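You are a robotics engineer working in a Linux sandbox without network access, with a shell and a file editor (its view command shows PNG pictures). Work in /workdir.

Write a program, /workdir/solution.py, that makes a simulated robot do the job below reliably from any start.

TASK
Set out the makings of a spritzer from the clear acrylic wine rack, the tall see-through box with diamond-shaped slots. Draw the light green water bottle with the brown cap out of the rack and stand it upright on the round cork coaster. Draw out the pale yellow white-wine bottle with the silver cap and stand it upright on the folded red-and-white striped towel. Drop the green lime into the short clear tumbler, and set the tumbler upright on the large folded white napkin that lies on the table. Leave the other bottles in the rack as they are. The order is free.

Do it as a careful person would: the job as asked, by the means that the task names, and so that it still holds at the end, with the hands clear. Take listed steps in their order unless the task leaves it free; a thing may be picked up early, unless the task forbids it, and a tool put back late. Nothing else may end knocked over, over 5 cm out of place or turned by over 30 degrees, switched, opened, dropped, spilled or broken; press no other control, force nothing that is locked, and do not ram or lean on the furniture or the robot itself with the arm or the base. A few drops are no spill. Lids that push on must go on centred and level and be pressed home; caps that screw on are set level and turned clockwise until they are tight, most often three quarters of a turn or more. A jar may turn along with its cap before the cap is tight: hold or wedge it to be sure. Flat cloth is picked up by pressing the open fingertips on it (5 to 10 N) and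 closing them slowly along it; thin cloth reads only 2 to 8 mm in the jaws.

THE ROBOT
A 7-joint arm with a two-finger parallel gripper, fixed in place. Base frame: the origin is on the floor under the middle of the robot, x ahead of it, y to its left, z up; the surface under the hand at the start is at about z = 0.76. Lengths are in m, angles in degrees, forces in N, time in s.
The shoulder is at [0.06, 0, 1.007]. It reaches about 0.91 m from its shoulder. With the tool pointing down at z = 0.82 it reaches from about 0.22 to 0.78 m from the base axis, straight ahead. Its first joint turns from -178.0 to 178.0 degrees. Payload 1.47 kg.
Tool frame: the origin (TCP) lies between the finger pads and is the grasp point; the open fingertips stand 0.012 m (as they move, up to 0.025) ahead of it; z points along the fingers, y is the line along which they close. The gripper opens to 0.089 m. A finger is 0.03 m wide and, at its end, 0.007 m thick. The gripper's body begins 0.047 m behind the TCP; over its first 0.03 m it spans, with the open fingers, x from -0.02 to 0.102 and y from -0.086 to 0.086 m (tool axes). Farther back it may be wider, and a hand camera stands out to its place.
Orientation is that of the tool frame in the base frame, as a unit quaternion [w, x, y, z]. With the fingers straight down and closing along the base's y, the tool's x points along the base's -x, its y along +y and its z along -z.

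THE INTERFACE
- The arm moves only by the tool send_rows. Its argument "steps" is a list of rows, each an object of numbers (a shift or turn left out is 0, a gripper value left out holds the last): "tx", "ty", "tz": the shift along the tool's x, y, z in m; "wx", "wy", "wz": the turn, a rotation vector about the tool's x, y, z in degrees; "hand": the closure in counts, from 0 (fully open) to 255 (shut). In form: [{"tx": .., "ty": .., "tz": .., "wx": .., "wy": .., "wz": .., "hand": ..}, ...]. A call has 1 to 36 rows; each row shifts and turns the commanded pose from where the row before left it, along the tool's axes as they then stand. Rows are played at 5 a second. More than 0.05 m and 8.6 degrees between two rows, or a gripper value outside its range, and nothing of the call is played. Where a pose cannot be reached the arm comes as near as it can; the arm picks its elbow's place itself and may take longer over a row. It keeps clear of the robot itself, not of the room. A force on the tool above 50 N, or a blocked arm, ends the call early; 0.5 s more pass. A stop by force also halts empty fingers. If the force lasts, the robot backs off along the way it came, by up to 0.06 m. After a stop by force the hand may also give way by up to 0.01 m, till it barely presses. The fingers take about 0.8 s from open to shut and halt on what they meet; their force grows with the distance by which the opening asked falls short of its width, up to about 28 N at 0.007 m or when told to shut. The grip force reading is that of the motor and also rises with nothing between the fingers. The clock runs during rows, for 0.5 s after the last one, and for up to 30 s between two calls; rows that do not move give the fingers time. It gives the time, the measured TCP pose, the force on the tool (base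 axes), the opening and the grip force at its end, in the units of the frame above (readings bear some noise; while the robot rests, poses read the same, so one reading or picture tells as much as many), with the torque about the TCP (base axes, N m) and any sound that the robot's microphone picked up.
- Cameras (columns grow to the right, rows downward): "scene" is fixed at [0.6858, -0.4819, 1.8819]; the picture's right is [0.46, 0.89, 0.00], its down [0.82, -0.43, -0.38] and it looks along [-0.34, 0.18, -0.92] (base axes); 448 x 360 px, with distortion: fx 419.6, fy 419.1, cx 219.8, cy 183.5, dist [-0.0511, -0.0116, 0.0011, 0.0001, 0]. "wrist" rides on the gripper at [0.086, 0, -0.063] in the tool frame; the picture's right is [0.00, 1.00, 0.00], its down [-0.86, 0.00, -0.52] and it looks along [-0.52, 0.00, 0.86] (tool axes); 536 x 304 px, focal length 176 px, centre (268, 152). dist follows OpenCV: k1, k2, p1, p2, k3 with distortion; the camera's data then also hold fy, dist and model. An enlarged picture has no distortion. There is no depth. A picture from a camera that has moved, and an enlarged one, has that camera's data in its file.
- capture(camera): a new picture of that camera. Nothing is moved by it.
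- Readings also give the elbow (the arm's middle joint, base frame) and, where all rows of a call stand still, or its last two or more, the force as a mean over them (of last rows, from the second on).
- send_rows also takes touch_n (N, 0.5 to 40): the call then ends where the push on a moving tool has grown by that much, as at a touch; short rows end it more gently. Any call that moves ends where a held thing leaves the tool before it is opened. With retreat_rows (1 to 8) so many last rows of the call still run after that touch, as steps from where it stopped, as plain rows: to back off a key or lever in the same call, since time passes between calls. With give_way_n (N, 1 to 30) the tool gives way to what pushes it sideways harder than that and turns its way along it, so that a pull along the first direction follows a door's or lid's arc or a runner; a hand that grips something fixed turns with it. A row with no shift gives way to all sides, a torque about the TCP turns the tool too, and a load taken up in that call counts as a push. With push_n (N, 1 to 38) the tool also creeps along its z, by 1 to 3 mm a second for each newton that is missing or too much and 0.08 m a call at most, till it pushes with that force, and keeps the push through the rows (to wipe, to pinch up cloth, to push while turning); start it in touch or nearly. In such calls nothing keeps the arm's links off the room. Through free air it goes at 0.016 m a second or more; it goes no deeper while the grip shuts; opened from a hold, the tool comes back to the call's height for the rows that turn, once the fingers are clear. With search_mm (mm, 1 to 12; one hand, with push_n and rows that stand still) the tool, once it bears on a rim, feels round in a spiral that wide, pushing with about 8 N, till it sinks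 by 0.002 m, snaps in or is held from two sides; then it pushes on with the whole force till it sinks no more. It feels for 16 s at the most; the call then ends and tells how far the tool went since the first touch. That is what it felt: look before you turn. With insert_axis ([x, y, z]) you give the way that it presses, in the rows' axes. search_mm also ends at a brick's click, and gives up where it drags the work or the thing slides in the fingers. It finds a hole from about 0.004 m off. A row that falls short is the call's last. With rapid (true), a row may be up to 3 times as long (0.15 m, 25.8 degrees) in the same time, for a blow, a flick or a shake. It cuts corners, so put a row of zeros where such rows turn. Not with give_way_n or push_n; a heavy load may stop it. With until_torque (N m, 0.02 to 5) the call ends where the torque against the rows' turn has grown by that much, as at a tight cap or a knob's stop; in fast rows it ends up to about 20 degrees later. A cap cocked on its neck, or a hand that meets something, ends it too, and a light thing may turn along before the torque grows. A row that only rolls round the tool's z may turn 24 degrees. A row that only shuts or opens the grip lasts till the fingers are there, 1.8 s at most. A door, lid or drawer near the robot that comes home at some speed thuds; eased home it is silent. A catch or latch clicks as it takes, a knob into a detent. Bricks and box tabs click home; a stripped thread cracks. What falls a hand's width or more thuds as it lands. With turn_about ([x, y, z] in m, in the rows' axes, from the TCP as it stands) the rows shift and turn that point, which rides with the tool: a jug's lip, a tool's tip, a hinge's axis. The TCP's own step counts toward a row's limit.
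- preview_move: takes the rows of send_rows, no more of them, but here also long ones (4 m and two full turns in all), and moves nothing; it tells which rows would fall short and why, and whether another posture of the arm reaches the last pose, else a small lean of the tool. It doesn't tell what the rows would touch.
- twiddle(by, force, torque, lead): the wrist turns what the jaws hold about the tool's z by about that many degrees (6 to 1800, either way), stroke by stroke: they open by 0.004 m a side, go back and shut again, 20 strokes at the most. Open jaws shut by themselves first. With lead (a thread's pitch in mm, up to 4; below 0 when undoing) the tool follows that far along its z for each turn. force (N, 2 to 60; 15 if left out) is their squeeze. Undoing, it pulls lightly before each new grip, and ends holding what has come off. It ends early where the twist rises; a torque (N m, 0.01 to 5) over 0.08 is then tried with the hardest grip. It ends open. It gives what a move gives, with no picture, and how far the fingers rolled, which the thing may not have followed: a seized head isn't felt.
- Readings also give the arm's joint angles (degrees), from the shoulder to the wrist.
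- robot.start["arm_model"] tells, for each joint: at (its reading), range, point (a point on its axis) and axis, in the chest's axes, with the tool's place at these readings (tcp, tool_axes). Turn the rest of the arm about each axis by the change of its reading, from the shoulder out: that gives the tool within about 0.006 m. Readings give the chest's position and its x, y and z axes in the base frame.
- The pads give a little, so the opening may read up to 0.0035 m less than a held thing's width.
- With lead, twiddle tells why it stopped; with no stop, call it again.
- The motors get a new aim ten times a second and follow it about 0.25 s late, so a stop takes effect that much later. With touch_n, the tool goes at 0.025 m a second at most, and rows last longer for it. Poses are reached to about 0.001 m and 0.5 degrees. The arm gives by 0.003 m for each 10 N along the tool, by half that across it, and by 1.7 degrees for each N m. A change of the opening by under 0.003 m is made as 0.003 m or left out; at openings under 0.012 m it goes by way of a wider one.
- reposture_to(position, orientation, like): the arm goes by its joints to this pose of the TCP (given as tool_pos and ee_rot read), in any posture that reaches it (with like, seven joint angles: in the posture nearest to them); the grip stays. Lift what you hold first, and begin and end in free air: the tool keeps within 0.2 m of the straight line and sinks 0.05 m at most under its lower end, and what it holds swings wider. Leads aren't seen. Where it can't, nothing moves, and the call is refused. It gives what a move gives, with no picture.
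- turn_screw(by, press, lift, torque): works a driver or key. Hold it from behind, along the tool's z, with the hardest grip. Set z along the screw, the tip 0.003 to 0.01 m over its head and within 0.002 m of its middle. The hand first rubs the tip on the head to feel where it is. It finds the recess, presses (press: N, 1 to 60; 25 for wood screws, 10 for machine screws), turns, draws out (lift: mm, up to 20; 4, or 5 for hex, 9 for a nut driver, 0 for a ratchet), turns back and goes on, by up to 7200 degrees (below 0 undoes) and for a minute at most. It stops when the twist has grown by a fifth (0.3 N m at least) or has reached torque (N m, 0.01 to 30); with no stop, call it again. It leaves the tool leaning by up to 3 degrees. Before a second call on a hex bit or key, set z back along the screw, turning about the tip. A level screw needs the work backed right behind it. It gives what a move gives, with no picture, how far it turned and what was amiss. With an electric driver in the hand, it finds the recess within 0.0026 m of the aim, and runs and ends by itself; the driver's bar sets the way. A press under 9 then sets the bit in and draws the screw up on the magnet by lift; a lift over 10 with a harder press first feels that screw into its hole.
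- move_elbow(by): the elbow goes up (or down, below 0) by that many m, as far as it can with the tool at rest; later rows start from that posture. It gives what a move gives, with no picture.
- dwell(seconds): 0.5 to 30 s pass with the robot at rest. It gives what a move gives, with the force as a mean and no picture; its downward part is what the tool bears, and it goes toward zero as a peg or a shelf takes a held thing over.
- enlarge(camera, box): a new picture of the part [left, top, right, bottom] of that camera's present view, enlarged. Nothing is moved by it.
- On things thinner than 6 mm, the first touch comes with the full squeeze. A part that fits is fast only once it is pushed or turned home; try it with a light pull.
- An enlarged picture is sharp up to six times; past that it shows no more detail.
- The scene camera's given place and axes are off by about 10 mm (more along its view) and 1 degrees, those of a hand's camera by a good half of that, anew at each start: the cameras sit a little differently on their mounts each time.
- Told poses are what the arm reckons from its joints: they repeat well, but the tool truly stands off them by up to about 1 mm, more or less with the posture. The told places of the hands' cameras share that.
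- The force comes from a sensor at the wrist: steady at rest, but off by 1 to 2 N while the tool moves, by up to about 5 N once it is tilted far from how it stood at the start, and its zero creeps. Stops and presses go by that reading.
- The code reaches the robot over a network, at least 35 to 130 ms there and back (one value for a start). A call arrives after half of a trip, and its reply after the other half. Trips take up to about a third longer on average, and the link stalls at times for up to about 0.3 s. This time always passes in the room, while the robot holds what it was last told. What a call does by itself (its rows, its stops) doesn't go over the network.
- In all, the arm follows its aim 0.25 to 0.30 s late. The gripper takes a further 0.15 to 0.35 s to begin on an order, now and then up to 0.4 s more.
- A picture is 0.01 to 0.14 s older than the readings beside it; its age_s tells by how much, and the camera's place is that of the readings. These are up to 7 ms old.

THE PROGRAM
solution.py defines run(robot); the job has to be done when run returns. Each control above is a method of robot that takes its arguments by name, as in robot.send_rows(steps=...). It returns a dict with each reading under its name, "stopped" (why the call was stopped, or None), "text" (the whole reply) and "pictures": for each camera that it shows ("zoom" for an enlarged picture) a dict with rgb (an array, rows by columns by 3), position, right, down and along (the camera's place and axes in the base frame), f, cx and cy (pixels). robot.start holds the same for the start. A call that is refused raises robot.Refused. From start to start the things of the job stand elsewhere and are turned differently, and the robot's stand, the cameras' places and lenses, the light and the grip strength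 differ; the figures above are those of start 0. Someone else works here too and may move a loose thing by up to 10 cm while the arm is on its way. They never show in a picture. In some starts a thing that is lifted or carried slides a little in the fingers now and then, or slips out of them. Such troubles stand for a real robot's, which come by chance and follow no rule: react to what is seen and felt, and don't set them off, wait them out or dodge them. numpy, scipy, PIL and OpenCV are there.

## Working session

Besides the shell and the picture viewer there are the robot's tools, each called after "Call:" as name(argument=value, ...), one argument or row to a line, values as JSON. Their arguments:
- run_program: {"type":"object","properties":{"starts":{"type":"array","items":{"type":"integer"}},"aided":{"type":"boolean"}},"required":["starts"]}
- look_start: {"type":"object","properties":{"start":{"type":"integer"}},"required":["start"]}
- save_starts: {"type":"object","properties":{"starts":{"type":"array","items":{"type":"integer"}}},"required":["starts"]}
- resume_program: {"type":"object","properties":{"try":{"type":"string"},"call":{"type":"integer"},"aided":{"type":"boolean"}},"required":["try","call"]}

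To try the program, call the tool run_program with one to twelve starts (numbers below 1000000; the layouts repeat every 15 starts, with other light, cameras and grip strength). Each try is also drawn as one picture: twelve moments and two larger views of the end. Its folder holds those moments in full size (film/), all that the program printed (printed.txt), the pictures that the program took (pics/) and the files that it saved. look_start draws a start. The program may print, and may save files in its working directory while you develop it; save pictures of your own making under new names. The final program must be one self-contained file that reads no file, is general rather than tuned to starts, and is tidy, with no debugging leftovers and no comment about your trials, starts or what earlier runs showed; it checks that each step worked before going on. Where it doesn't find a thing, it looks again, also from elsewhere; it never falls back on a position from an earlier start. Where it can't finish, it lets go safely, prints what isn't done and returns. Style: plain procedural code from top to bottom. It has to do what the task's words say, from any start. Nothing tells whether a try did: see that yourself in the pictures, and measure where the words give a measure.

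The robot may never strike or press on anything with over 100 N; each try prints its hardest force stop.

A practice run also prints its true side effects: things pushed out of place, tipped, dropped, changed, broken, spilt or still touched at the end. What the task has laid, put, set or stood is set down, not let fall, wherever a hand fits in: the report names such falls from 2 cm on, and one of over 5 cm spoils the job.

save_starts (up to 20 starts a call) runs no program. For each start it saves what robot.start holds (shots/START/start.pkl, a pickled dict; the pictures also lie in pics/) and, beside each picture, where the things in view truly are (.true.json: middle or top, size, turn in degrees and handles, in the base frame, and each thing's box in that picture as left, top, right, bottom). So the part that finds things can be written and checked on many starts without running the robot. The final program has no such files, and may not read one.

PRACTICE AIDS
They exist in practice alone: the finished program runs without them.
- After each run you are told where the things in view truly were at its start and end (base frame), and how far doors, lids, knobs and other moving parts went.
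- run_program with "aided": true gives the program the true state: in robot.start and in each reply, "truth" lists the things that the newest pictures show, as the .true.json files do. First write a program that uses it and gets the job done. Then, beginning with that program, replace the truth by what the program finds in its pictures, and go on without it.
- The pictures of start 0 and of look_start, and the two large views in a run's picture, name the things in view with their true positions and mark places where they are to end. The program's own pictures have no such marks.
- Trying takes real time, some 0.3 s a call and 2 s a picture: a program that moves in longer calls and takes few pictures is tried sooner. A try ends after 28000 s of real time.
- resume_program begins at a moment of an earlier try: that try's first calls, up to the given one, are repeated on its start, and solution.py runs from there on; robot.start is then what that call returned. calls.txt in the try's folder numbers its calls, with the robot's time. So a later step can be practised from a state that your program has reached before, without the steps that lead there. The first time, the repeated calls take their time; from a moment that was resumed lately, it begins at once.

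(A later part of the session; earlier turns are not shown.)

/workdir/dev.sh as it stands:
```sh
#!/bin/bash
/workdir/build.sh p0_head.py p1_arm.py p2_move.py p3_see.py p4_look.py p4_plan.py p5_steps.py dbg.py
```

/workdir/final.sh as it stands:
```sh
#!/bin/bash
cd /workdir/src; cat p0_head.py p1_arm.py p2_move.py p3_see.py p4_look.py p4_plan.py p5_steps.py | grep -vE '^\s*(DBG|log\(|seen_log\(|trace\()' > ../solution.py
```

```bash
cd /workdir && cat > tmp/cmp.py <<'E'
import json,glob,numpy as np,os
np.set_printoptions(precision=4,suppress=True,linewidth=200)
def tool(j):
    r,d,a=map(np.array,(j['right'],j['down'],j['along']))
    C=np.column_stack([r,d,a]); 
    c,s=0.8556,0.5177
    T=np.array([[0,-c,-s],[1,0,0],[0,-s,c]])
    R=C@T.T
    return np.array(j['position'])-R@np.array([0.086,0,-0.063]),R
for s in (1020,1023,1019,1011):
    for d in sorted(glob.glob('runs/03[678]_start%d'%s)):
        print(d)
        fs=sorted(glob.glob(d+'/pics/*_wrist.json'))
        for f in fs[-8:-3]:
            p,R=tool(json.load(open(f)));print('  ',os.path.basename(f),p,'z',R[:,2],'release?',p+0.08*R[:,2])
E
python3 tmp/cmp.py; python3 - <<'E'
from PIL import Image
import numpy as np
for n in ('000_wrist','004_wrist','007_wrist'):
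    a=np.array(Image.open(f'/workdir/runs/037_start1020/pics/{n}.png')).astype(float);b=np.array(Image.open(f'/workdir/runs/038_start1020/pics/{n}.png')).astype(float)
    print(n,np.abs(a-b).mean())
E
```

```text
runs/037_start1020
   091_wrist.json [ 0.1894 -0.5928  1.1016] z [ 0.5456  0.0484 -0.8368] release? [ 0.233  -0.589   1.0346]
   095_wrist.json [ 0.4829 -0.5014  1.1249] z [ 0.1215 -0.9926 -0.0007] release? [ 0.4926 -0.5808  1.1249]
   097_wrist.json [ 0.491  -0.5298  1.1244] z [ 0.121  -0.9926 -0.0014] release? [ 0.5007 -0.6092  1.1243]
   105_wrist.json [ 0.4849 -0.3019  1.0358] z [-0.4347 -0.438  -0.787 ] release? [ 0.4501 -0.337   0.9728]
   122_wrist.json [ 0.5192 -0.267   1.0644] z [-0.4327 -0.4401 -0.7869] release? [ 0.4845 -0.3022  1.0014]
runs/038_start1020
   091_wrist.json [ 0.1914 -0.5919  1.1006] z [ 0.5416  0.0503 -0.8393] release? [ 0.2348 -0.5879  1.0335]
   095_wrist.json [ 0.459  -0.5263  1.1256] z [ 0.9777 -0.2106  0.0016] release? [ 0.5372 -0.5432  1.1257]
   097_wrist.json [ 0.4862 -0.5342  1.1249] z [ 0.9775 -0.2113  0.0019] release? [ 0.5644 -0.5511  1.1251]
   104_wrist.json [ 0.4361 -0.3352  1.1286] z [ 0.389   0.3858 -0.8366] release? [ 0.4672 -0.3044  1.0616]
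   120_wrist.json [ 0.4554 -0.3341  1.0769] z [ 0.3941  0.3852 -0.8346] release? [ 0.4869 -0.3033  1.0102]
runs/037_start1023
   098_wrist.json [ 0.1826 -0.5971  1.1019] z [ 0.542   0.0453 -0.8392] release? [ 0.226  -0.5935  1.0347]
   102_wrist.json [ 0.4818 -0.501   1.1244] z [ 0.1104 -0.9939 -0.0073] release? [ 0.4907 -0.5805  1.1238]
   104_wrist.json [ 0.4894 -0.5289  1.1227] z [ 0.1103 -0.994  -0.0077] release? [ 0.4983 -0.6085  1.1221]
   112_wrist.json [ 0.3375 -0.3767  1.1978] z [-0.4409 -0.4305 -0.7875] release? [ 0.3022 -0.4112  1.1348]
   129_wrist.json [ 0.4298 -0.4504  1.063 ] z [-0.4385 -0.4306 -0.7889] release? [ 0.3947 -0.4849  0.9999]
runs/038_start1023
   092_wrist.json [ 0.184  -0.597   1.1014] z [ 0.5431  0.0409 -0.8387] release? [ 0.2275 -0.5937  1.0343]
   096_wrist.json [ 0.4815 -0.4993  1.1264] z [ 0.1158 -0.9934  0.0015] release? [ 0.4908 -0.5788  1.1265]
   098_wrist.json [ 0.4887 -0.528   1.124 ] z [ 0.1153 -0.9934  0.0008] release? [ 0.4979 -0.6074  1.124 ]
   106_wrist.json [ 0.337  -0.3764  1.1986] z [-0.4391 -0.4349 -0.7862] release? [ 0.3019 -0.4112  1.1357]
   122_wrist.json [ 0.435  -0.4538  1.0718] z [-0.4383 -0.4314 -0.7885] release? [ 0.3999 -0.4883  1.0087]
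runs/037_start1019
   093_wrist.json [ 0.1929 -0.5434  1.1012] z [ 0.4928  0.2316 -0.8388] release? [ 0.2323 -0.5249  1.0341]
   097_wrist.json [ 0.4594 -0.4529  1.1262] z [ 0.9761 -0.2173 -0.002 ] release? [ 0.5375 -0.4703  1.1261]
   099_wrist.json [ 0.487  -0.4609  1.123 ] z [ 0.9762 -0.2171 -0.0023] release? [ 0.5651 -0.4783  1.1228]
   107_wrist.json [ 0.1853 -0.377   1.0366] z [ 0.2368  0.4977 -0.8345] release? [ 0.2042 -0.3372  0.9699]
   124_wrist.json [ 0.1664 -0.4158  1.0689] z [ 0.2375  0.4952 -0.8357] release? [ 0.1854 -0.3762  1.0021]
runs/038_start1019
   090_wrist.json [ 0.2073 -0.4871  1.0989] z [ 0.3018 -0.4535 -0.8386] release? [ 0.2315 -0.5234  1.0318]
   093_wrist.json [ 0.4827 -0.433   1.1252] z [ 0.1186 -0.9929  0.0038] release? [ 0.4922 -0.5124  1.1255]
   095_wrist.json [ 0.4925 -0.4592  1.1245] z [ 0.1187 -0.993   0.0032] release? [ 0.502  -0.5387  1.1248]
   102_wrist.json [ 0.2592 -0.3522  1.1512] z [-0.4318 -0.4385 -0.7881] release? [ 0.2246 -0.3872  1.0882]
   118_wrist.json [ 0.2194 -0.3418  1.0729] z [-0.4353 -0.4391 -0.786 ] release? [ 0.1846 -0.3769  1.01  ]
runs/036_start1011
   123_wrist.json [ 0.4695 -0.485   1.0594] z [ 0.4027 -0.5665 -0.7189] release? [ 0.5017 -0.5303  1.0019]
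   126_wrist.json [ 0.4684 -0.522   1.1045] z [ 0.6139 -0.0017 -0.7895] release? [ 0.5175 -0.5221  1.0413]
   128_wrist.json [ 0.4841 -0.5223  1.0791] z [ 0.6137 -0.0025 -0.7896] release? [ 0.5332 -0.5225  1.0159]
   134_wrist.json [ 0.4831 -0.5221  1.0396] z [ 0.614   0.0032 -0.7893] release? [ 0.5322 -0.5218  0.9764]
   156_wrist.json [ 0.4522 -0.5336  1.0771] z [ 0.6131  0.0022 -0.7901] release? [ 0.5012 -0.5334  1.0139]
runs/038_start1011
   092_wrist.json [ 0.2522 -0.5978  1.1017] z [ 0.5405  0.0464 -0.8401] release? [ 0.2954 -0.5941  1.0345]
   096_wrist.json [ 0.5541 -0.502   1.1265] z [ 0.213  -0.9771 -0.0055] release? [ 0.5711 -0.5802  1.126 ]
   098_wrist.json [ 0.5617 -0.5306  1.123 ] z [ 0.2127 -0.9772 -0.007 ] release? [ 0.5787 -0.6087  1.1224]
   106_wrist.json [ 0.4743 -0.479   1.1285] z [ 0.0882 -0.545  -0.8338] release? [ 0.4814 -0.5226  1.0618]
   122_wrist.json [ 0.477  -0.4957  1.0711] z [ 0.3172 -0.4385 -0.8409] release? [ 0.5024 -0.5308  1.0038]
000_wrist 0.0Traceback (most recent call last):
  File "<stdin>", line 4, in <module>
    fp = builtins.open(filename, "rb")
FileNotFoundError: [Errno 2] No such file or directory: '/workdir/runs/037_start1020/pics/004_wrist.png'
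```

```bash
cd /workdir && ./dev.sh && cat > tmp/rel.py <<'E'
import json,glob,numpy as np,os,sys
def tool(j):
    C=np.column_stack([j['right'],j['down'],j['along']]); c,s=0.8556,0.5177
    R=C@np.array([[0,-c,-s],[1,0,0],[0,-s,c]]).T
    return np.array(j['position'])-R@np.array([0.086,0,-0.063]),R
for r in sys.argv[1:]:
    out=[]
    for d in sorted(glob.glob('/workdir/runs/%s_start*'%r)):
        zs=[]
        for f in sorted(glob.glob(d+'/pics/*_wrist.json')):
            p,R=tool(json.load(open(f)));z=(p+0.08*R[:,2])[2]
            if -0.86<R[2,2]<-0.7 and 0.985<z<1.022: zs.append(z)
        out.append('%s:%s'%(d.split('start')[1],'%.0f'%((zs[0]-1)*1000) if zs else '-'))
    print(r,' '.join(out))
E
python3 tmp/rel.py 029 035 036 037 038
```

```text
029 47:-0 48:-2 49:1 50:-0 51:-1 52:0 53:-1 54:-2 55:1 56:1 57:-1 58:-0
035 206:-8 216:-1 231:-1 234:-4 244:4 248:3 251:-2 259:-2 270:-0 272:1 274:-2 297:-3
036 1000:0 1001:0 1002:-0 1003:-2 1004:-0 1005:-1 1006:-4 1007:6 1008:-3 1009:2 1010:3 1011:-2
037 1012:-5 1013:9 1014:-2 1015:0 1016:-4 1017:-1 1018:-3 1019:-3 1020:-1 1021:1 1022:-0 1023:1
038 1011:-0 1014:0 1015:-1 1017:-2 1018:-2 1019:10 1020:-1 1023:-1
```

Call:
run_program(
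  starts=[1011,1019,1020,1023],
)

```text
start 1011: the program ran to its end; ended at 225 s after 105 calls; force stops 0; side effects: none; picture: runs/039_start1011/film.png
truly, at the start (base frame, m): mineral water bottle middle [0.683, -0.654, 1.128], turned 45.0 degrees; coaster middle [0.504, -0.535, 0.763], turned -160.0 degrees; lime middle [0.746, -0.227, 0.783], turned -80.0 degrees; tumbler middle [0.565, -0.091, 0.806], turned -84.0 degrees; folded napkin middle [0.389, -0.211, 0.763], turned 2.0 degrees; white wine bottle middle [0.793, -0.547, 1.128], turned 45.0 degrees; folded tea towel middle [0.302, -0.589, 0.768], turned -135.0 degrees
truly, at the end (base frame, m): mineral water bottle middle [0.503, -0.529, 0.906], turned 125.0 degrees; coaster middle [0.504, -0.534, 0.763], turned -160.0 degrees; lime middle [0.4, -0.208, 0.803], turned -94.0 degrees; tumbler middle [0.39, -0.21, 0.812], turned -65.0 degrees; folded napkin middle [0.389, -0.211, 0.763], turned 2.0 degrees; white wine bottle middle [0.3, -0.591, 0.923], turned 4.0 degrees; folded tea towel middle [0.302, -0.589, 0.766], turned -135.0 degrees; screw cap middle [0.503, -0.529, 1.04], turned 125.0 degrees

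start 1019: the program ran to its end; ended at 242 s after 108 calls; force stops 0; side effects: none; picture: runs/039_start1019/film.png
truly, at the start (base frame, m): mineral water bottle middle [0.613, -0.583, 1.128], turned 45.0 degrees; coaster middle [0.184, -0.376, 0.763], turned -47.0 degrees; lime middle [0.629, -0.076, 0.783], turned 157.0 degrees; tumbler middle [0.519, -0.027, 0.806], turned 121.0 degrees; folded napkin middle [0.331, -0.283, 0.763], turned 133.0 degrees; white wine bottle middle [0.722, -0.477, 1.128], turned 45.0 degrees; folded tea towel middle [0.232, -0.518, 0.768], turned -135.0 degrees
truly, at the end (base frame, m): mineral water bottle middle [0.183, -0.374, 0.906], turned 65.0 degrees; coaster middle [0.185, -0.376, 0.763], turned -47.0 degrees; lime middle [0.331, -0.294, 0.802], turned 143.0 degrees; tumbler middle [0.337, -0.288, 0.812], turned 121.0 degrees; folded napkin middle [0.331, -0.283, 0.763], turned 133.0 degrees; white wine bottle middle [0.244, -0.523, 0.923], turned 22.0 degrees; folded tea towel middle [0.232, -0.518, 0.766], turned -135.0 degrees; screw cap middle [0.183, -0.373, 1.04], turned 65.0 degrees; foil capsule middle [0.523, -0.494, 0.979], turned 45.0 degrees; bottle opener middle [0.866, -0.265, 1.247], turned -60.0 degrees; screw cap middle [0.578, -0.441, 0.9], turned 45.0 degrees; screw cap middle [0.244, -0.523, 1.068], turned 22.0 degrees
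truly, parts that move: power and volume knob turns from 0 (shut) to 240 (open) degrees: 0 at the start, 0 to 0 on the way, 0 at the end

start 1020: the program ran to its end; ended at 224 s after 103 calls; force stops 0; side effects: none; picture: runs/039_start1020/film.png
truly, at the start (base frame, m): mineral water bottle middle [0.613, -0.654, 1.128], turned 45.0 degrees; coaster middle [0.484, -0.302, 0.763], turned 50.0 degrees; lime middle [0.646, -0.335, 0.783], turned 84.0 degrees; tumbler middle [0.546, -0.106, 0.806], turned 64.0 degrees; folded napkin middle [0.248, -0.342, 0.763], turned 165.0 degrees; white wine bottle middle [0.722, -0.547, 1.128], turned 45.0 degrees; folded tea towel middle [0.232, -0.589, 0.768], turned -135.0 degrees; screw cap middle [0.62, -0.445, 1.127], turned 45.0 degrees; screw cap middle [0.518, -0.559, 1.127], turned 45.0 degrees; foil capsule middle [0.523, -0.565, 0.979], turned 45.0 degrees; screw cap middle [0.579, -0.512, 0.9], turned 45.0 degrees
truly, at the end (base frame, m): mineral water bottle middle [0.488, -0.298, 0.906], turned 49.0 degrees; coaster middle [0.485, -0.301, 0.763], turned 50.0 degrees; lime middle [0.252, -0.337, 0.803], turned 111.0 degrees; tumbler middle [0.249, -0.341, 0.812], turned 64.0 degrees; folded napkin middle [0.248, -0.342, 0.763], turned 165.0 degrees; white wine bottle middle [0.23, -0.593, 0.923], turned -1.0 degrees; folded tea towel middle [0.232, -0.589, 0.766], turned -135.0 degrees; screw cap middle [0.488, -0.298, 1.04], turned 49.0 degrees; bottle opener middle [0.866, -0.336, 1.247], turned -60.0 degrees

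start 1023: the program ran to its end; ended at 232 s after 103 calls; force stops 0; side effects: none; picture: runs/039_start1023/film.png
truly, at the start (base frame, m): mineral water bottle middle [0.613, -0.654, 1.128], turned 45.0 degrees; coaster middle [0.4, -0.489, 0.763], turned 38.0 degrees; lime middle [0.68, -0.206, 0.783], turned -91.0 degrees; tumbler middle [0.573, -0.105, 0.806], turned -96.0 degrees; folded napkin middle [0.439, -0.25, 0.763], turned -113.0 degrees; white wine bottle middle [0.722, -0.547, 1.128], turned 45.0 degrees; folded tea towel middle [0.232, -0.589, 0.768], turned -135.0 degrees
truly, at the end (base frame, m): mineral water bottle middle [0.401, -0.489, 0.906], turned 25.0 degrees; coaster middle [0.4, -0.488, 0.763], turned 38.0 degrees; lime middle [0.444, -0.253, 0.802], turned -96.0 degrees; tumbler middle [0.44, -0.249, 0.812], turned -96.0 degrees; folded napkin middle [0.439, -0.25, 0.763], turned -113.0 degrees; white wine bottle middle [0.228, -0.592, 0.923], turned 3.0 degrees; folded tea towel middle [0.232, -0.589, 0.766], turned -135.0 degrees; bottle opener middle [0.866, -0.336, 1.247], turned -60.0 degrees; screw cap middle [0.401, -0.489, 1.04], turned 25.0 degrees
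```

```bash
cd /workdir && diff solution.py tmp/final_a.py | head -60; ./final.sh; sed -i 's/zs\[0\]/zs[-1]/' tmp/rel.py; python3 tmp/rel.py 029 035 036 037 038 039; for r in 037 039; do tail -32 runs/${r}_start1020/calls.txt | awk '{printf "%s:%.1f ", $1, $2-p; p=$2}'; echo; done; grep -v '^S' runs/039_start1020/log.txt | tail -24 | cut -c1-230
```

```text
61d60
< DBG = {}
316d314
<     trace(job, reply)
601d598
<     DBG.update(scores=scores.max(0), grid=grid, field=field, sight=sight)
618d614
<     DBG.update(scores=scores * allowed, grid=grid)
639d634
<     DBG.update(res=np.median(np.abs(fit.fun)))
665d659
<     DBG.update(scores=scores.max(0), grid=grid, prof=scores.max((1, 2)), field=field)
689d682
<     DBG.update(scores=scores.max(0), grid=grid)
772d764
<     seen_log(job, name, margin, found, pictures)
776d767
<         seen_log(job, name, other, place, [])
847d837
<         log('rack', score, yellow, water)
861d850
<             seen_log(job, name, score - 0.4, found, pair)
876d864
<     log('scene', [round(f[0],2) for f in fits.values()], np.array(shifts).round(3).tolist())
1140d1127
<     log('plan', name, '%.2f' % best[0], [i for i,g in enumerate(grips) if g is best[1]], 'promise %.2f' % max(promise), 'seed', job['seed'])
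1254d1240
<         log('carry', grades, last, sight[::3], sight[last])
1368,1406d1353
< 
< 
< np.set_printoptions(precision=4, suppress=True, linewidth=220)
< LOG=open('log.txt','w',buffering=1)
< def log(*a): print(*a,file=LOG)
< def trace(job, r):
<     if 'tool_pos' not in r: return
<     import inspect as I
<     who = [f.function for f in I.stack()[2:5]]
<     p, R = measured_pose(r)
<     e = np.degrees(Rotation.from_matrix(R @ job['pose'][1].T).as_rotvec())
<     log(f"T {'<'.join(who)[:34]:34s} t={r['time']} p={p} dp={((p-job['pose'][0])*1000).round(1)} dr={e.round(1)} F={r['contact_force']} T={r['wrist_torque']} w={r['gripper_width']} g={r['gripper_force']} q={[round(a) for a in r['joint angles']]} {r['stopped'] or ''} {r.get('sound') or ''}")
< 
< import pickle
< DATA=[];TRUE={}
< TN={'tumbler':'tumbler','lime':'lime',WINE:'white wine bottle',WATER:'mineral water bottle','napkin':'folded napkin','towel':'folded tea towel','coaster':'coaster'}
< def true_at(name):
<     t=TRUE.get(TN[name])
<     if t is None: return None
<     c=np.array(t['centre'])
<     if name in BOTTLES:
<         l=0.1535 if name==WINE else 0.144
<         return c-heading(rad(t['yaw']-90))*l-UP*0.002 if t['tilt']>45 else c+UP*l
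<     return np.r_[c[:2],t['foot_top_z'][0]]
< def seen_log(job,name,score,found,views):
<     t=true_at(name)
<     log(f"S {name[:7]:7s} {score+THINGS[name]['sure']:.2f} n={len(views)} pic={len(DATA)-1}",None if not found else found['at'].round(3),'' if t is None or not found else 'err %s'%((found['at']-t)@job['rack'][1]*1000).round(0))
< def take_picture(job,camera="wrist"):
<     import inspect as I,copy
<     r=job["robot"].capture(camera=camera)
<     for t in r.get('truth',[]): TRUE[t['name']]=t
029 47:10 48:4 49:2 50:5 51:10 52:10 53:8 54:3 55:5 56:11 57:2 58:12
035 206:3 216:8 231:7 234:11 244:2 248:1 251:11 259:3 270:9 272:7 274:8 297:4
036 1000:4 1001:-0 1002:5 1003:5 1004:10 1005:11 1006:9 1007:1 1008:2 1009:10 1010:10 1011:14
037 1012:9 1013:5 1014:5 1015:2 1016:6 1017:2 1018:1 1019:2 1020:1 1021:9 1022:10 1023:-0
038 1011:4 1014:1 1015:2 1017:9 1018:5 1019:10 1020:10 1023:9
039 1011:10 1019:1 1020:9 1023:6
74:171.1 75:0.1 76:1.0 77:0.0 78:3.6 79:1.7 80:8.6 81:7.0 82:4.3 83:0.0 84:0.1 85:0.7 86:1.2 87:2.8 88:1.1 89:0.8 90:1.2 91:0.7 92:1.2 93:2.5 94:0.9 95:1.1 96:1.2 97:1.3 98:1.8 99:0.1 100:6.0 101:0.0 102:2.3 103:0.1 104:2.5 105:0.0 
72:161.9 73:7.3 74:0.0 75:1.0 76:0.1 77:3.8 78:1.7 79:7.9 80:6.4 81:2.5 82:0.0 83:2.4 84:1.2 85:2.6 86:1.1 87:0.8 88:1.1 89:0.8 90:1.2 91:2.6 92:1.2 93:1.2 94:1.3 95:1.9 96:0.1 97:0.3 98:6.7 99:0.0 100:2.3 101:0.1 102:2.5 103:0.0 
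T run_path<travel<approach           t=169.2 p=[ 0.4604 -0.5255  1.1265] dp=[ 1.1 -0.7 -0.5] dr=[ 0.1  0.1 -0.4] F=[1.6, 1.2, 2.2] T=[0.12, 0.27, -0.24] w=0.0889 g=0.1 q=[-129, 83, 96, 114, -36, 3, -135]  
T run_path<move<approach             t=170.2 p=[ 0.4876 -0.5344  1.125 ] dp=[ 1.  -1.6 -0.3] dr=[ 0.1  0.1 -0.4] F=[1.4, 1.0, 2.3] T=[0.11, 0.29, -0.2] w=0.0889 g=0.1 q=[-123, 82, 94, 109, -36, 2, -135]  
T run_path<pick_up<deliver           t=174.1 p=[ 0.5411 -0.5865  1.1244] dp=[ 1.1 -1.  -1. ] dr=[ 0.1  0.1 -0.4] F=[1.6, 1.2, 2.3] T=[0.11, 0.3, -0.23] w=0.0889 g=0.0 q=[-109, 85, 96, 89, -35, 9, -140]  
T set_jaws<pick_up<deliver           t=175.8 p=[ 0.5404 -0.5865  1.1268] dp=[ 0.4 -1.   1.4] dr=[-0.1 -0.2 -0.5] F=[1.7, 1.2, 5.3] T=[0.1, 0.25, -0.24] w=0.0343 g=21.5 q=[-109, 85, 96, 89, -35, 9, -140]  
T run_path<carry_along<pick_up       t=183.7 p=[ 0.456  -0.4998  1.2864] dp=[0. 0. 0.] dr=[0. 0. 0.] F=[0.0, 0.6, -9.6] T=[0.66, 0.83, -0.05] w=0.0335 g=20.9 q=[-111, 44, 92, 62, -16, 70, -98]  
T run_path<carry_along<pick_up       t=190.1 p=[ 0.3342 -0.3801  1.1997] dp=[ 1.6 -1.9 -1. ] dr=[-1.  -0.7 -0.3] F=[-0.2, -0.1, -9.9] T=[-0.07, 0.07, 0.01] w=0.0328 g=21.3 q=[-128, 37, 94, 72, -5, 103, -82]  
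carry [1.] 18 [1.     1.     1.     1.     0.9622 0.7682 0.6642 0.5512 0.4506 0.3414] 0.66421294
T run_path<carry_along<carry         t=192.6 p=[ 0.4381 -0.3377  1.1288] dp=[0. 0. 0.] dr=[0. 0. 0.] F=[-0.7, -0.2, -9.7] T=[-0.05, 0.06, 0.0] w=0.0325 g=20.5 q=[-123, 36, 93, 89, -4, 84, -77]  
T run_path<carry_along<carry         t=195.0 p=[ 0.4844 -0.3027  1.0381] dp=[-0.1 -0.4 -0.4] dr=[ 0.2 -0.   0.1] F=[-0.3, -0.6, -9.9] T=[0.0, 0.01, 0.02] w=0.0312 g=21.2 q=[-118, 37, 88, 102, -5, 69, -76]  
T rest<lower<deliver                 t=196.2 p=[ 0.4844 -0.3026  1.0385] dp=[-0.1 -0.3  0. ] dr=[ 0.2 -0.1  0.1] F=[-0.5, -0.3, -9.6] T=[-0.03, 0.02, 0.01] w=0.0312 g=21.1 q=[-118, 37, 88, 102, -5, 69, -76]  
T run_path<move<lower                t=198.8 p=[ 0.484  -0.3024  1.0138] dp=[0. 0. 0.] dr=[0. 0. 0.] F=[-0.3, -0.6, -8.4] T=[-0.04, 0.01, 0.02] w=0.0312 g=19.9 q=[-118, 38, 87, 106, -6, 65, -77] stopped in row 10: the force on the
T rest<lower<deliver                 t=199.9 p=[ 0.4845 -0.3021  1.0138] dp=[0.5 0.3 0. ] dr=[-0.   0.1 -0.1] F=[-0.4, -0.8, -9.2] T=[-0.02, 0.07, 0.04] w=0.0312 g=21.0 q=[-118, 38, 87, 106, -6, 65, -77]  
T run_path<move<lower                t=200.7 p=[ 0.4838 -0.3031  1.0134] dp=[-0.2 -0.7  2.3] dr=[ 0.1  0.1 -0.1] F=[-1.2, -0.9, -2.5] T=[0.1, 0.06, 0.05] w=0.0312 g=21.1 q=[-118, 38, 87, 105, -6, 65, -77]  
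T rest<lower<deliver                 t=201.8 p=[ 0.4837 -0.3024  1.0133] dp=[-0.3  0.   2.2] dr=[ 0.1 -0.1 -0.1] F=[-0.9, -1.3, 0.2] T=[0.04, 0.04, 0.02] w=0.0312 g=21.4 q=[-118, 38, 87, 106, -6, 65, -77]  
T run_path<move<lower                t=202.6 p=[ 0.4837 -0.3025  1.0132] dp=[0. 0. 0.] dr=[0. 0. 0.] F=[-0.8, -0.9, 2.6] T=[0.11, -0.01, 0.02] w=0.0312 g=21.2 q=[-118, 38, 87, 106, -6, 65, -77]  
T rest<lower<deliver                 t=203.8 p=[ 0.4836 -0.3025  1.0132] dp=[-0.1  0.   0. ] dr=[0. 0. 0.] F=[-0.6, -0.9, 3.7] T=[0.1, -0.04, 0.01] w=0.0312 g=20.9 q=[-118, 38, 87, 106, -6, 65, -77]  
T set_jaws<loosen<let_go             t=206.4 p=[ 0.4818 -0.3027  1.0141] dp=[-1.9 -0.2  0.9] dr=[-0.2 -0.1 -0.1] F=[-0.4, -0.3, 1.1] T=[0.02, 0.0, 0.02] w=0.0393 g=0.0 q=[-119, 38, 87, 106, -6, 65, -78]  
T set_jaws<loosen<let_go             t=207.6 p=[ 0.4818 -0.3026  1.0141] dp=[-1.9 -0.1  0.9] dr=[-0.2 -0.1 -0.1] F=[-0.5, -0.3, 1.2] T=[0.01, -0.02, 0.0] w=0.0473 g=0.1 q=[-119, 38, 87, 106, -6, 65, -78]  
T set_jaws<loosen<let_go             t=208.8 p=[ 0.4818 -0.3026  1.0141] dp=[-1.9 -0.1  0.9] dr=[-0.2 -0.1 -0.1] F=[-0.6, -0.5, 1.0] T=[0.06, -0.04, 0.01] w=0.0551 g=0.0 q=[-119, 38, 87, 106, -6, 65, -78]  
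T set_jaws<let_go<deliver            t=210.1 p=[ 0.4818 -0.3026  1.0141] dp=[-1.9 -0.1  0.9] dr=[-0.2 -0.1 -0.1] F=[-0.5, -0.2, 1.1] T=[0.01, -0.02, -0.01] w=0.0889 g=0.0 q=[-119, 38, 87, 106, -6, 65, -78]  
T run_path<move<let_go               t=212.0 p=[ 0.4532 -0.3333  1.0766] dp=[0. 0. 0.] dr=[0. 0. 0.] F=[-0.4, -0.3, 1.2] T=[0.02, 0.01, 0.0] w=0.0889 g=0.1 q=[-121, 37, 90, 95, -5, 77, -78]  
T run_path<travel<go                 t=219.1 p=[ 0.2694 -0.4215  1.1913] dp=[1.1 0.4 1.3] dr=[0.2 0.2 0.2] F=[0.5, 0.6, -0.1] T=[-0.09, 0.07, -0.06] w=0.0889 g=0.1 q=[-134, -34, 48, 106, 35, 75, -25]  
T run_path<travel<go                 t=221.4 p=[ 0.4078 -0.2906  1.1996] dp=[ 1.   0.1 -0.4] dr=[-0.   0.2  0.3] F=[-0.1, 0.3, 0.3] T=[-0.03, 0.01, -0.03] w=0.0889 g=0.1 q=[-115, -42, 44, 109, 45, 80, -37]  
T run_path<travel<go                 t=224.0 p=[ 0.4872 -0.1169  1.1892] dp=[ 1.1  0.2 -0.8] dr=[-0.1  0.1  0. ] F=[-0.4, 0.1, 0.6] T=[0.01, -0.02, 0.0] w=0.0889 g=0.2 q=[-98, -47, 45, 108, 50, 88, -44]  
```

```bash
cd /workdir && ./final.sh && md5sum solution.py tmp/final_a.py && grep -cE 'DBG|log\(|trace\(|open\(' solution.py; grep -nE 'DBG|log\(|trace\(|open\(' solution.py
```

```text
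0239c66a894d3603088d69d5c7c2ffe1  solution.py
0239c66a894d3603088d69d5c7c2ffe1  tmp/final_a.py
2
471:    red, green, blue = np.moveaxis(np.log((rgb + 4.0) / (table + 4)), -1, 0)
473:            "white": np.clip(np.log(255 / table[1]), 0.2, 0.4)}
```

Call:
run_program(
  starts=[5024,5025,5026,5027,5028,5029,5030,5031,5032,5033,5034,5035],
)

```text
start 5024: the program ran to its end; ended at 163 s after 68 calls; force stops 0; side effects: none; picture: runs/040_start5024/film.png
truly, at the start (base frame, m): mineral water bottle middle [0.613, -0.583, 1.128], turned 45.0 degrees; coaster middle [0.184, -0.376, 0.763], turned -47.0 degrees; lime middle [0.629, -0.076, 0.783], turned 157.0 degrees; tumbler middle [0.519, -0.027, 0.806], turned 121.0 degrees; folded napkin middle [0.331, -0.283, 0.763], turned 133.0 degrees; white wine bottle middle [0.722, -0.477, 1.128], turned 45.0 degrees; folded tea towel middle [0.232, -0.518, 0.768], turned -135.0 degrees; screw cap middle [0.518, -0.489, 1.127], turned 45.0 degrees; foil capsule middle [0.523, -0.494, 0.979], turned 45.0 degrees; wine glass middle [0.318, -0.686, 0.862], turned -135.0 degrees; screw cap middle [0.62, -0.374, 1.127], turned 45.0 degrees
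truly, at the end (base frame, m): mineral water bottle middle [0.613, -0.583, 1.128], turned 45.0 degrees; coaster middle [0.184, -0.376, 0.763], turned -47.0 degrees; lime middle [0.629, -0.076, 0.783], turned 157.0 degrees; tumbler middle [0.519, -0.027, 0.806], turned 121.0 degrees; folded napkin middle [0.331, -0.283, 0.763], turned 133.0 degrees; white wine bottle middle [0.722, -0.477, 1.128], turned 45.0 degrees; folded tea towel middle [0.232, -0.518, 0.768], turned -135.0 degrees; screw cap middle [0.518, -0.489, 1.127], turned 45.0 degrees; screw cap middle [0.62, -0.374, 1.127], turned 45.0 degrees; foil capsule middle [0.523, -0.494, 0.979], turned 45.0 degrees; screw cap middle [0.579, -0.441, 0.9], turned 45.0 degrees; acrylic wine rack middle [0.703, -0.565, 1.072], turned -135.0 degrees; black-labelled wine bottle middle [0.612, -0.582, 0.979], turned 45.0 degrees; marble board middle [0.692, -0.583, 1.312], turned -133.0 degrees; wine glass middle [0.318, -0.686, 0.862], turned -135.0 degrees
Given up: the bottles' caps can't be measured.
Not done: the tumbler is not at the napkin.
Not done: the lime is not at the tumbler.
Not done: the white-wine bottle is not at the towel.
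Not done: the water bottle is not at the coaster.

start 5025: the program ran to its end; ended at 234 s after 105 calls; force stops 0; side effects: none; picture: runs/040_start5025/film.png
truly, at the start (base frame, m): mineral water bottle middle [0.613, -0.654, 1.128], turned 45.0 degrees; coaster middle [0.484, -0.302, 0.763], turned 50.0 degrees; lime middle [0.646, -0.335, 0.783], turned 84.0 degrees; tumbler middle [0.546, -0.106, 0.806], turned 64.0 degrees; folded napkin middle [0.247, -0.342, 0.763], turned 165.0 degrees; white wine bottle middle [0.722, -0.548, 1.128], turned 45.0 degrees; folded tea towel middle [0.231, -0.589, 0.768], turned -135.0 degrees; screw cap middle [0.62, -0.445, 1.127], turned 45.0 degrees
truly, at the end (base frame, m): mineral water bottle middle [0.478, -0.307, 0.906], turned 48.0 degrees; coaster middle [0.484, -0.301, 0.763], turned 49.0 degrees; lime middle [0.254, -0.338, 0.802], turned 103.0 degrees; tumbler middle [0.248, -0.341, 0.812], turned 64.0 degrees; folded napkin middle [0.247, -0.342, 0.763], turned 165.0 degrees; white wine bottle middle [0.225, -0.592, 0.923], turned 4.0 degrees; folded tea towel middle [0.232, -0.589, 0.766], turned -135.0 degrees; screw cap middle [0.478, -0.307, 1.04], turned 48.0 degrees

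start 5026: the program ran to its end; ended at 246 s after 105 calls; force stops 0; side effects: none; picture: runs/040_start5026/film.png
truly, at the start (base frame, m): mineral water bottle middle [0.613, -0.725, 1.128], turned 45.0 degrees; coaster middle [0.199, -0.44, 0.763], turned -27.0 degrees; lime middle [0.722, -0.319, 0.783], turned -72.0 degrees; tumbler middle [0.634, -0.423, 0.806], turned 25.0 degrees; folded napkin middle [0.401, -0.271, 0.763], turned 160.0 degrees; white wine bottle middle [0.722, -0.618, 1.128], turned 45.0 degrees; folded tea towel middle [0.232, -0.659, 0.768], turned -135.0 degrees; screw cap middle [0.518, -0.63, 1.127], turned 45.0 degrees; foil capsule middle [0.523, -0.635, 0.979], turned 45.0 degrees; screw cap middle [0.62, -0.516, 1.127], turned 45.0 degrees; screw cap middle [0.579, -0.582, 0.9], turned 45.0 degrees
truly, at the end (base frame, m): mineral water bottle middle [0.193, -0.443, 0.906], turned 7.0 degrees; coaster middle [0.199, -0.44, 0.763], turned -27.0 degrees; lime middle [0.407, -0.267, 0.803], turned -70.0 degrees; tumbler middle [0.402, -0.272, 0.812], turned 25.0 degrees; folded napkin middle [0.401, -0.271, 0.763], turned 160.0 degrees; white wine bottle middle [0.233, -0.659, 0.923], turned -14.0 degrees; folded tea towel middle [0.232, -0.659, 0.766], turned -135.0 degrees; screw cap middle [0.193, -0.443, 1.04], turned 7.0 degrees; foil capsule middle [0.523, -0.635, 0.979], turned 45.0 degrees; screw cap middle [0.233, -0.659, 1.068], turned -14.0 degrees; screw cap middle [0.578, -0.582, 0.9], turned 45.0 degrees

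start 5027: the program ran to its end; ended at 246 s after 105 calls; force stops 0; side effects: none; picture: runs/040_start5027/film.png
truly, at the start (base frame, m): mineral water bottle middle [0.542, -0.654, 1.128], turned 45.0 degrees; coaster middle [0.377, -0.405, 0.763], turned -137.0 degrees; lime middle [0.58, -0.372, 0.783], turned -174.0 degrees; tumbler middle [0.387, -0.013, 0.806], turned 160.0 degrees; folded napkin middle [0.252, -0.235, 0.763], turned 138.0 degrees; white wine bottle middle [0.652, -0.547, 1.128], turned 45.0 degrees; folded tea towel middle [0.161, -0.589, 0.768], turned -135.0 degrees; screw cap middle [0.447, -0.559, 1.127], turned 45.0 degrees; foil capsule middle [0.453, -0.565, 0.979], turned 45.0 degrees; wine glass middle [0.248, -0.757, 0.862], turned -135.0 degrees
truly, at the end (base frame, m): mineral water bottle middle [0.381, -0.403, 0.906], turned 48.0 degrees; coaster middle [0.376, -0.404, 0.763], turned -137.0 degrees; lime middle [0.25, -0.233, 0.805], turned 173.0 degrees; tumbler middle [0.255, -0.235, 0.812], turned 141.0 degrees; folded napkin middle [0.252, -0.235, 0.763], turned 138.0 degrees; white wine bottle middle [0.161, -0.594, 0.923], turned 9.0 degrees; folded tea towel middle [0.161, -0.589, 0.766], turned -135.0 degrees; screw cap middle [0.381, -0.403, 1.04], turned 48.0 degrees; bottle opener middle [0.796, -0.336, 1.247], turned -60.0 degrees; foil capsule middle [0.452, -0.564, 0.979], turned 45.0 degrees; bottle stopper middle [0.813, -0.297, 1.009], turned -147.0 degrees; screw cap middle [0.508, -0.512, 0.9], turned 45.0 degrees

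start 5028: the program ran to its end; ended at 226 s after 103 calls; force stops 0; side effects: none; picture: runs/040_start5028/film.png
truly, at the start (base frame, m): mineral water bottle middle [0.613, -0.654, 1.128], turned 45.0 degrees; coaster middle [0.4, -0.489, 0.763], turned 38.0 degrees; lime middle [0.68, -0.206, 0.783], turned -91.0 degrees; tumbler middle [0.573, -0.105, 0.806], turned -96.0 degrees; folded napkin middle [0.439, -0.25, 0.763], turned -113.0 degrees; white wine bottle middle [0.722, -0.547, 1.128], turned 45.0 degrees; folded tea towel middle [0.232, -0.589, 0.768], turned -135.0 degrees
truly, at the end (base frame, m): mineral water bottle middle [0.39, -0.486, 0.906], turned 47.0 degrees; coaster middle [0.401, -0.489, 0.763], turned 39.0 degrees; lime middle [0.431, -0.249, 0.802], turned -80.0 degrees; tumbler middle [0.439, -0.249, 0.812], turned -92.0 degrees; folded napkin middle [0.439, -0.25, 0.763], turned -113.0 degrees; white wine bottle middle [0.23, -0.584, 0.923], turned 4.0 degrees; folded tea towel middle [0.232, -0.589, 0.766], turned -135.0 degrees; screw cap middle [0.39, -0.486, 1.04], turned 47.0 degrees; foil capsule middle [0.523, -0.564, 0.979], turned 45.0 degrees; screw cap middle [0.578, -0.512, 0.9], turned 45.0 degrees

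start 5029: the program ran to its end; ended at 241 s after 109 calls; force stops 0; side effects: none; picture: runs/040_start5029/film.png
truly, at the start (base frame, m): mineral water bottle middle [0.683, -0.654, 1.128], turned 45.0 degrees; coaster middle [0.239, -0.348, 0.763], turned -73.0 degrees; lime middle [0.723, -0.303, 0.783], turned 99.0 degrees; tumbler middle [0.735, -0.119, 0.806], turned 137.0 degrees; folded napkin middle [0.545, -0.375, 0.763], turned -85.0 degrees; white wine bottle middle [0.793, -0.547, 1.128], turned 45.0 degrees; folded tea towel middle [0.302, -0.589, 0.768], turned -135.0 degrees; screw cap middle [0.589, -0.559, 1.127], turned 45.0 degrees; screw cap middle [0.691, -0.445, 1.127], turned 45.0 degrees; foil capsule middle [0.594, -0.565, 0.979], turned 45.0 degrees; screw cap middle [0.649, -0.512, 0.9], turned 45.0 degrees
truly, at the end (base frame, m): mineral water bottle middle [0.244, -0.345, 0.906], turned 45.0 degrees; coaster middle [0.239, -0.347, 0.763], turned -73.0 degrees; lime middle [0.545, -0.37, 0.805], turned 90.0 degrees; tumbler middle [0.544, -0.376, 0.812], turned 142.0 degrees; folded napkin middle [0.545, -0.375, 0.763], turned -85.0 degrees; white wine bottle middle [0.303, -0.601, 0.923], turned 12.0 degrees; folded tea towel middle [0.302, -0.588, 0.766], turned -135.0 degrees; screw cap middle [0.244, -0.345, 1.04], turned 45.0 degrees
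truly, parts that move: power and volume knob turns from 0 (shut) to 240 (open) degrees: 0 at the start, 0 to 0 on the way, 0 at the end

start 5030: the program ran to its end; ended at 241 s after 104 calls; force stops 0; side effects: none; picture: runs/040_start5030/film.png
truly, at the start (base frame, m): mineral water bottle middle [0.507, -0.689, 1.128], turned 45.0 degrees; coaster middle [0.383, -0.54, 0.763], turned 172.0 degrees; lime middle [0.506, -0.316, 0.783], turned 59.0 degrees; tumbler middle [0.606, -0.054, 0.806], turned 75.0 degrees; folded napkin middle [0.207, -0.322, 0.763], turned 60.0 degrees; white wine bottle middle [0.616, -0.583, 1.128], turned 45.0 degrees; folded tea towel middle [0.126, -0.624, 0.768], turned -135.0 degrees; screw cap middle [0.412, -0.595, 1.127], turned 45.0 degrees; foil capsule middle [0.417, -0.6, 0.979], turned 45.0 degrees; wine glass middle [0.212, -0.792, 0.862], turned -135.0 degrees
truly, at the end (base frame, m): mineral water bottle middle [0.379, -0.536, 0.906], turned 66.0 degrees; coaster middle [0.384, -0.54, 0.763], turned 172.0 degrees; lime middle [0.215, -0.324, 0.802], turned 72.0 degrees; tumbler middle [0.207, -0.322, 0.812], turned 135.0 degrees; folded napkin middle [0.207, -0.322, 0.763], turned 60.0 degrees; white wine bottle middle [0.128, -0.624, 0.923], turned -18.0 degrees; folded tea towel middle [0.125, -0.624, 0.766], turned -135.0 degrees; screw cap middle [0.379, -0.536, 1.04], turned 66.0 degrees; foil capsule middle [0.417, -0.6, 0.979], turned 45.0 degrees; screw cap middle [0.472, -0.547, 0.9], turned 45.0 degrees

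start 5031: the program ran to its end; ended at 224 s after 103 calls; force stops 0; side effects: none; picture: runs/040_start5031/film.png
truly, at the start (base frame, m): mineral water bottle middle [0.683, -0.654, 1.128], turned 45.0 degrees; coaster middle [0.504, -0.535, 0.763], turned -160.0 degrees; lime middle [0.746, -0.227, 0.783], turned -80.0 degrees; tumbler middle [0.565, -0.091, 0.806], turned -84.0 degrees; folded napkin middle [0.389, -0.211, 0.763], turned 2.0 degrees; white wine bottle middle [0.793, -0.547, 1.128], turned 45.0 degrees; folded tea towel middle [0.302, -0.589, 0.768], turned -135.0 degrees; screw cap middle [0.589, -0.559, 1.127], turned 45.0 degrees; screw cap middle [0.691, -0.445, 1.127], turned 45.0 degrees; foil capsule middle [0.594, -0.565, 0.979], turned 45.0 degrees; screw cap middle [0.649, -0.512, 0.9], turned 45.0 degrees
truly, at the end (base frame, m): mineral water bottle middle [0.509, -0.539, 0.906], turned 127.0 degrees; coaster middle [0.503, -0.535, 0.763], turned -160.0 degrees; lime middle [0.398, -0.21, 0.803], turned -104.0 degrees; tumbler middle [0.39, -0.21, 0.812], turned -65.0 degrees; folded napkin middle [0.389, -0.211, 0.763], turned 2.0 degrees; white wine bottle middle [0.302, -0.592, 0.923], turned 9.0 degrees; folded tea towel middle [0.302, -0.589, 0.766], turned -135.0 degrees

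start 5032: the program ran to its end; ended at 240 s after 102 calls; force stops 0; side effects: none; picture: runs/040_start5032/film.png
truly, at the start (base frame, m): mineral water bottle middle [0.648, -0.689, 1.128], turned 45.0 degrees; coaster middle [0.418, -0.593, 0.763], turned 55.0 degrees; lime middle [0.638, -0.208, 0.783], turned 104.0 degrees; tumbler middle [0.634, -0.058, 0.806], turned 24.0 degrees; folded napkin middle [0.332, -0.338, 0.763], turned -118.0 degrees; white wine bottle middle [0.758, -0.583, 1.128], turned 45.0 degrees; folded tea towel middle [0.267, -0.624, 0.768], turned -135.0 degrees
truly, at the end (base frame, m): mineral water bottle middle [0.416, -0.604, 0.906], turned 68.0 degrees; coaster middle [0.418, -0.592, 0.763], turned 55.0 degrees; lime middle [0.338, -0.338, 0.802], turned 102.0 degrees; tumbler middle [0.332, -0.337, 0.812], turned 44.0 degrees; folded napkin middle [0.332, -0.338, 0.763], turned -118.0 degrees; white wine bottle middle [0.264, -0.63, 0.923], turned -19.0 degrees; folded tea towel middle [0.267, -0.624, 0.766], turned -135.0 degrees

start 5033: the program ran to its end; ended at 249 s after 111 calls; force stops 0; side effects: none; picture: runs/040_start5033/film.png
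truly, at the start (base frame, m): mineral water bottle middle [0.613, -0.725, 1.128], turned 45.0 degrees; coaster middle [0.4, -0.69, 0.763], turned -93.0 degrees; lime middle [0.438, -0.273, 0.783], turned -24.0 degrees; tumbler middle [0.674, -0.118, 0.806], turned 116.0 degrees; folded napkin middle [0.296, -0.497, 0.763], turned -77.0 degrees; white wine bottle middle [0.722, -0.618, 1.128], turned 45.0 degrees; folded tea towel middle [0.231, -0.66, 0.772], turned -135.0 degrees; screw cap middle [0.62, -0.516, 1.127], turned 45.0 degrees
truly, at the end (base frame, m): mineral water bottle middle [0.401, -0.695, 0.906], turned 87.0 degrees; coaster middle [0.401, -0.69, 0.763], turned -93.0 degrees; lime middle [0.294, -0.494, 0.803], turned -29.0 degrees; tumbler middle [0.296, -0.497, 0.812], turned 119.0 degrees; folded napkin middle [0.296, -0.497, 0.763], turned -77.0 degrees; white wine bottle middle [0.231, -0.667, 0.926], turned -22.0 degrees; folded tea towel middle [0.231, -0.659, 0.77], turned -135.0 degrees; screw cap middle [0.227, -0.672, 1.071], turned -22.0 degrees; screw cap middle [0.401, -0.695, 1.04], turned 87.0 degrees; foil capsule middle [0.523, -0.635, 0.979], turned 45.0 degrees; wine glass middle [0.318, -0.827, 0.862], turned -135.0 degrees; screw cap middle [0.578, -0.582, 0.9], turned 45.0 degrees; black-labelled wine bottle middle [0.612, -0.724, 0.979], turned 45.0 degrees; marble board middle [0.692, -0.724, 1.312], turned -133.0 degrees; acrylic wine rack middle [0.703, -0.706, 1.072], turned -135.0 degrees

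start 5034: the program ran to its end; ended at 263 s after 122 calls; force stops 0; side effects: none; picture: runs/040_start5034/film.png
truly, at the start (base frame, m): mineral water bottle middle [0.648, -0.619, 1.128], turned 45.0 degrees; coaster middle [0.241, -0.415, 0.763], turned -11.0 degrees; lime middle [0.656, -0.283, 0.783], turned -2.0 degrees; tumbler middle [0.688, -0.046, 0.806], turned 14.0 degrees; folded napkin middle [0.402, -0.172, 0.763], turned 95.0 degrees; white wine bottle middle [0.758, -0.512, 1.128], turned 45.0 degrees; folded tea towel middle [0.267, -0.554, 0.771], turned -135.0 degrees; screw cap middle [0.553, -0.524, 1.127], turned 45.0 degrees; foil capsule middle [0.559, -0.529, 0.979], turned 45.0 degrees; wine glass middle [0.354, -0.721, 0.862], turned -135.0 degrees
truly, at the end (base frame, m): mineral water bottle middle [0.232, -0.41, 0.906], turned 44.0 degrees; coaster middle [0.241, -0.414, 0.763], turned -12.0 degrees; lime middle [0.406, -0.181, 0.802], turned 28.0 degrees; tumbler middle [0.403, -0.173, 0.812], turned 71.0 degrees; folded napkin middle [0.402, -0.172, 0.763], turned 95.0 degrees; white wine bottle middle [0.276, -0.564, 0.925], turned -1.0 degrees; folded tea towel middle [0.267, -0.553, 0.769], turned -135.0 degrees
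Setback: the tumbler slipped out of the jaws.

start 5035: the program ran to its end; ended at 258 s after 107 calls; force stops 0; side effects: none; picture: runs/040_start5035/film.png
truly, at the start (base frame, m): mineral water bottle middle [0.896, 0.07, 1.128], turned 90.0 degrees; coaster middle [0.727, -0.058, 0.763], turned -33.0 degrees; lime middle [0.518, 0.528, 0.783], turned 171.0 degrees; tumbler middle [0.617, 0.276, 0.806], turned 36.0 degrees; folded napkin middle [0.4, 0.12, 0.763], turned -42.0 degrees; white wine bottle middle [0.898, 0.223, 1.128], turned 90.0 degrees; folded tea towel middle [0.58, -0.153, 0.768], turned -90.0 degrees; screw cap middle [0.762, 0.07, 1.127], turned 90.0 degrees; foil capsule middle [0.769, 0.07, 0.979], turned 90.0 degrees; screw cap middle [0.753, 0.223, 1.127], turned 90.0 degrees; screw cap middle [0.771, 0.147, 0.9], turned 90.0 degrees; wine glass middle [0.76, -0.21, 0.862], turned -90.0 degrees
truly, at the end (base frame, m): mineral water bottle middle [0.716, -0.066, 0.906], turned 109.0 degrees; coaster middle [0.728, -0.057, 0.763], turned -33.0 degrees; lime middle [0.4, 0.11, 0.803], turned 160.0 degrees; tumbler middle [0.401, 0.12, 0.812], turned -24.0 degrees; folded napkin middle [0.4, 0.12, 0.763], turned -42.0 degrees; white wine bottle middle [0.579, -0.147, 0.923], turned 83.0 degrees; folded tea towel middle [0.58, -0.153, 0.766], turned -90.0 degrees
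```

```bash
cd /workdir && md5sum solution.py && ls runs/040_start5024/pics/*.png | xargs -n1 basename | tr '\n' ' '; python3 - <<'E'
from PIL import Image, ImageDraw
import glob,os
fs=sorted(glob.glob('runs/040_start5024/pics/*_wrist.png'))
fs=fs[:6]+fs[-6:]
W,H=536,304
im=Image.new('RGB',(W*3,H*4))
for i,f in enumerate(fs):
    p=Image.open(f).convert('RGB');ImageDraw.Draw(p).text((5,5),os.path.basename(f),fill=(255,0,0));im.paste(p,((i%3)*W,(i//3)*H))
im.save('tmp/v5024.png')
E
```

```text
0239c66a894d3603088d69d5c7c2ffe1  solution.py
000_scene.png 000_wrist.png 003_wrist.png 005_wrist.png 007_wrist.png 011_wrist.png 012_scene.png 015_wrist.png 018_wrist.png 021_wrist.png 024_wrist.png 027_wrist.png 030_wrist.png 033_wrist.png 036_wrist.png 039_wrist.png 041_wrist.png 043_wrist.png 046_wrist.png 048_wrist.png 050_wrist.png 053_wrist.png 055_wrist.png 058_wrist.png 060_wrist.png 062_wrist.png 065_wrist.png 067_wrist.png 069_wrist.png 072_wrist.png 074_wrist.png 076_wrist.png 079_wrist.png 081_wrist.png 083_wrist.png 086_wrist.png 
```

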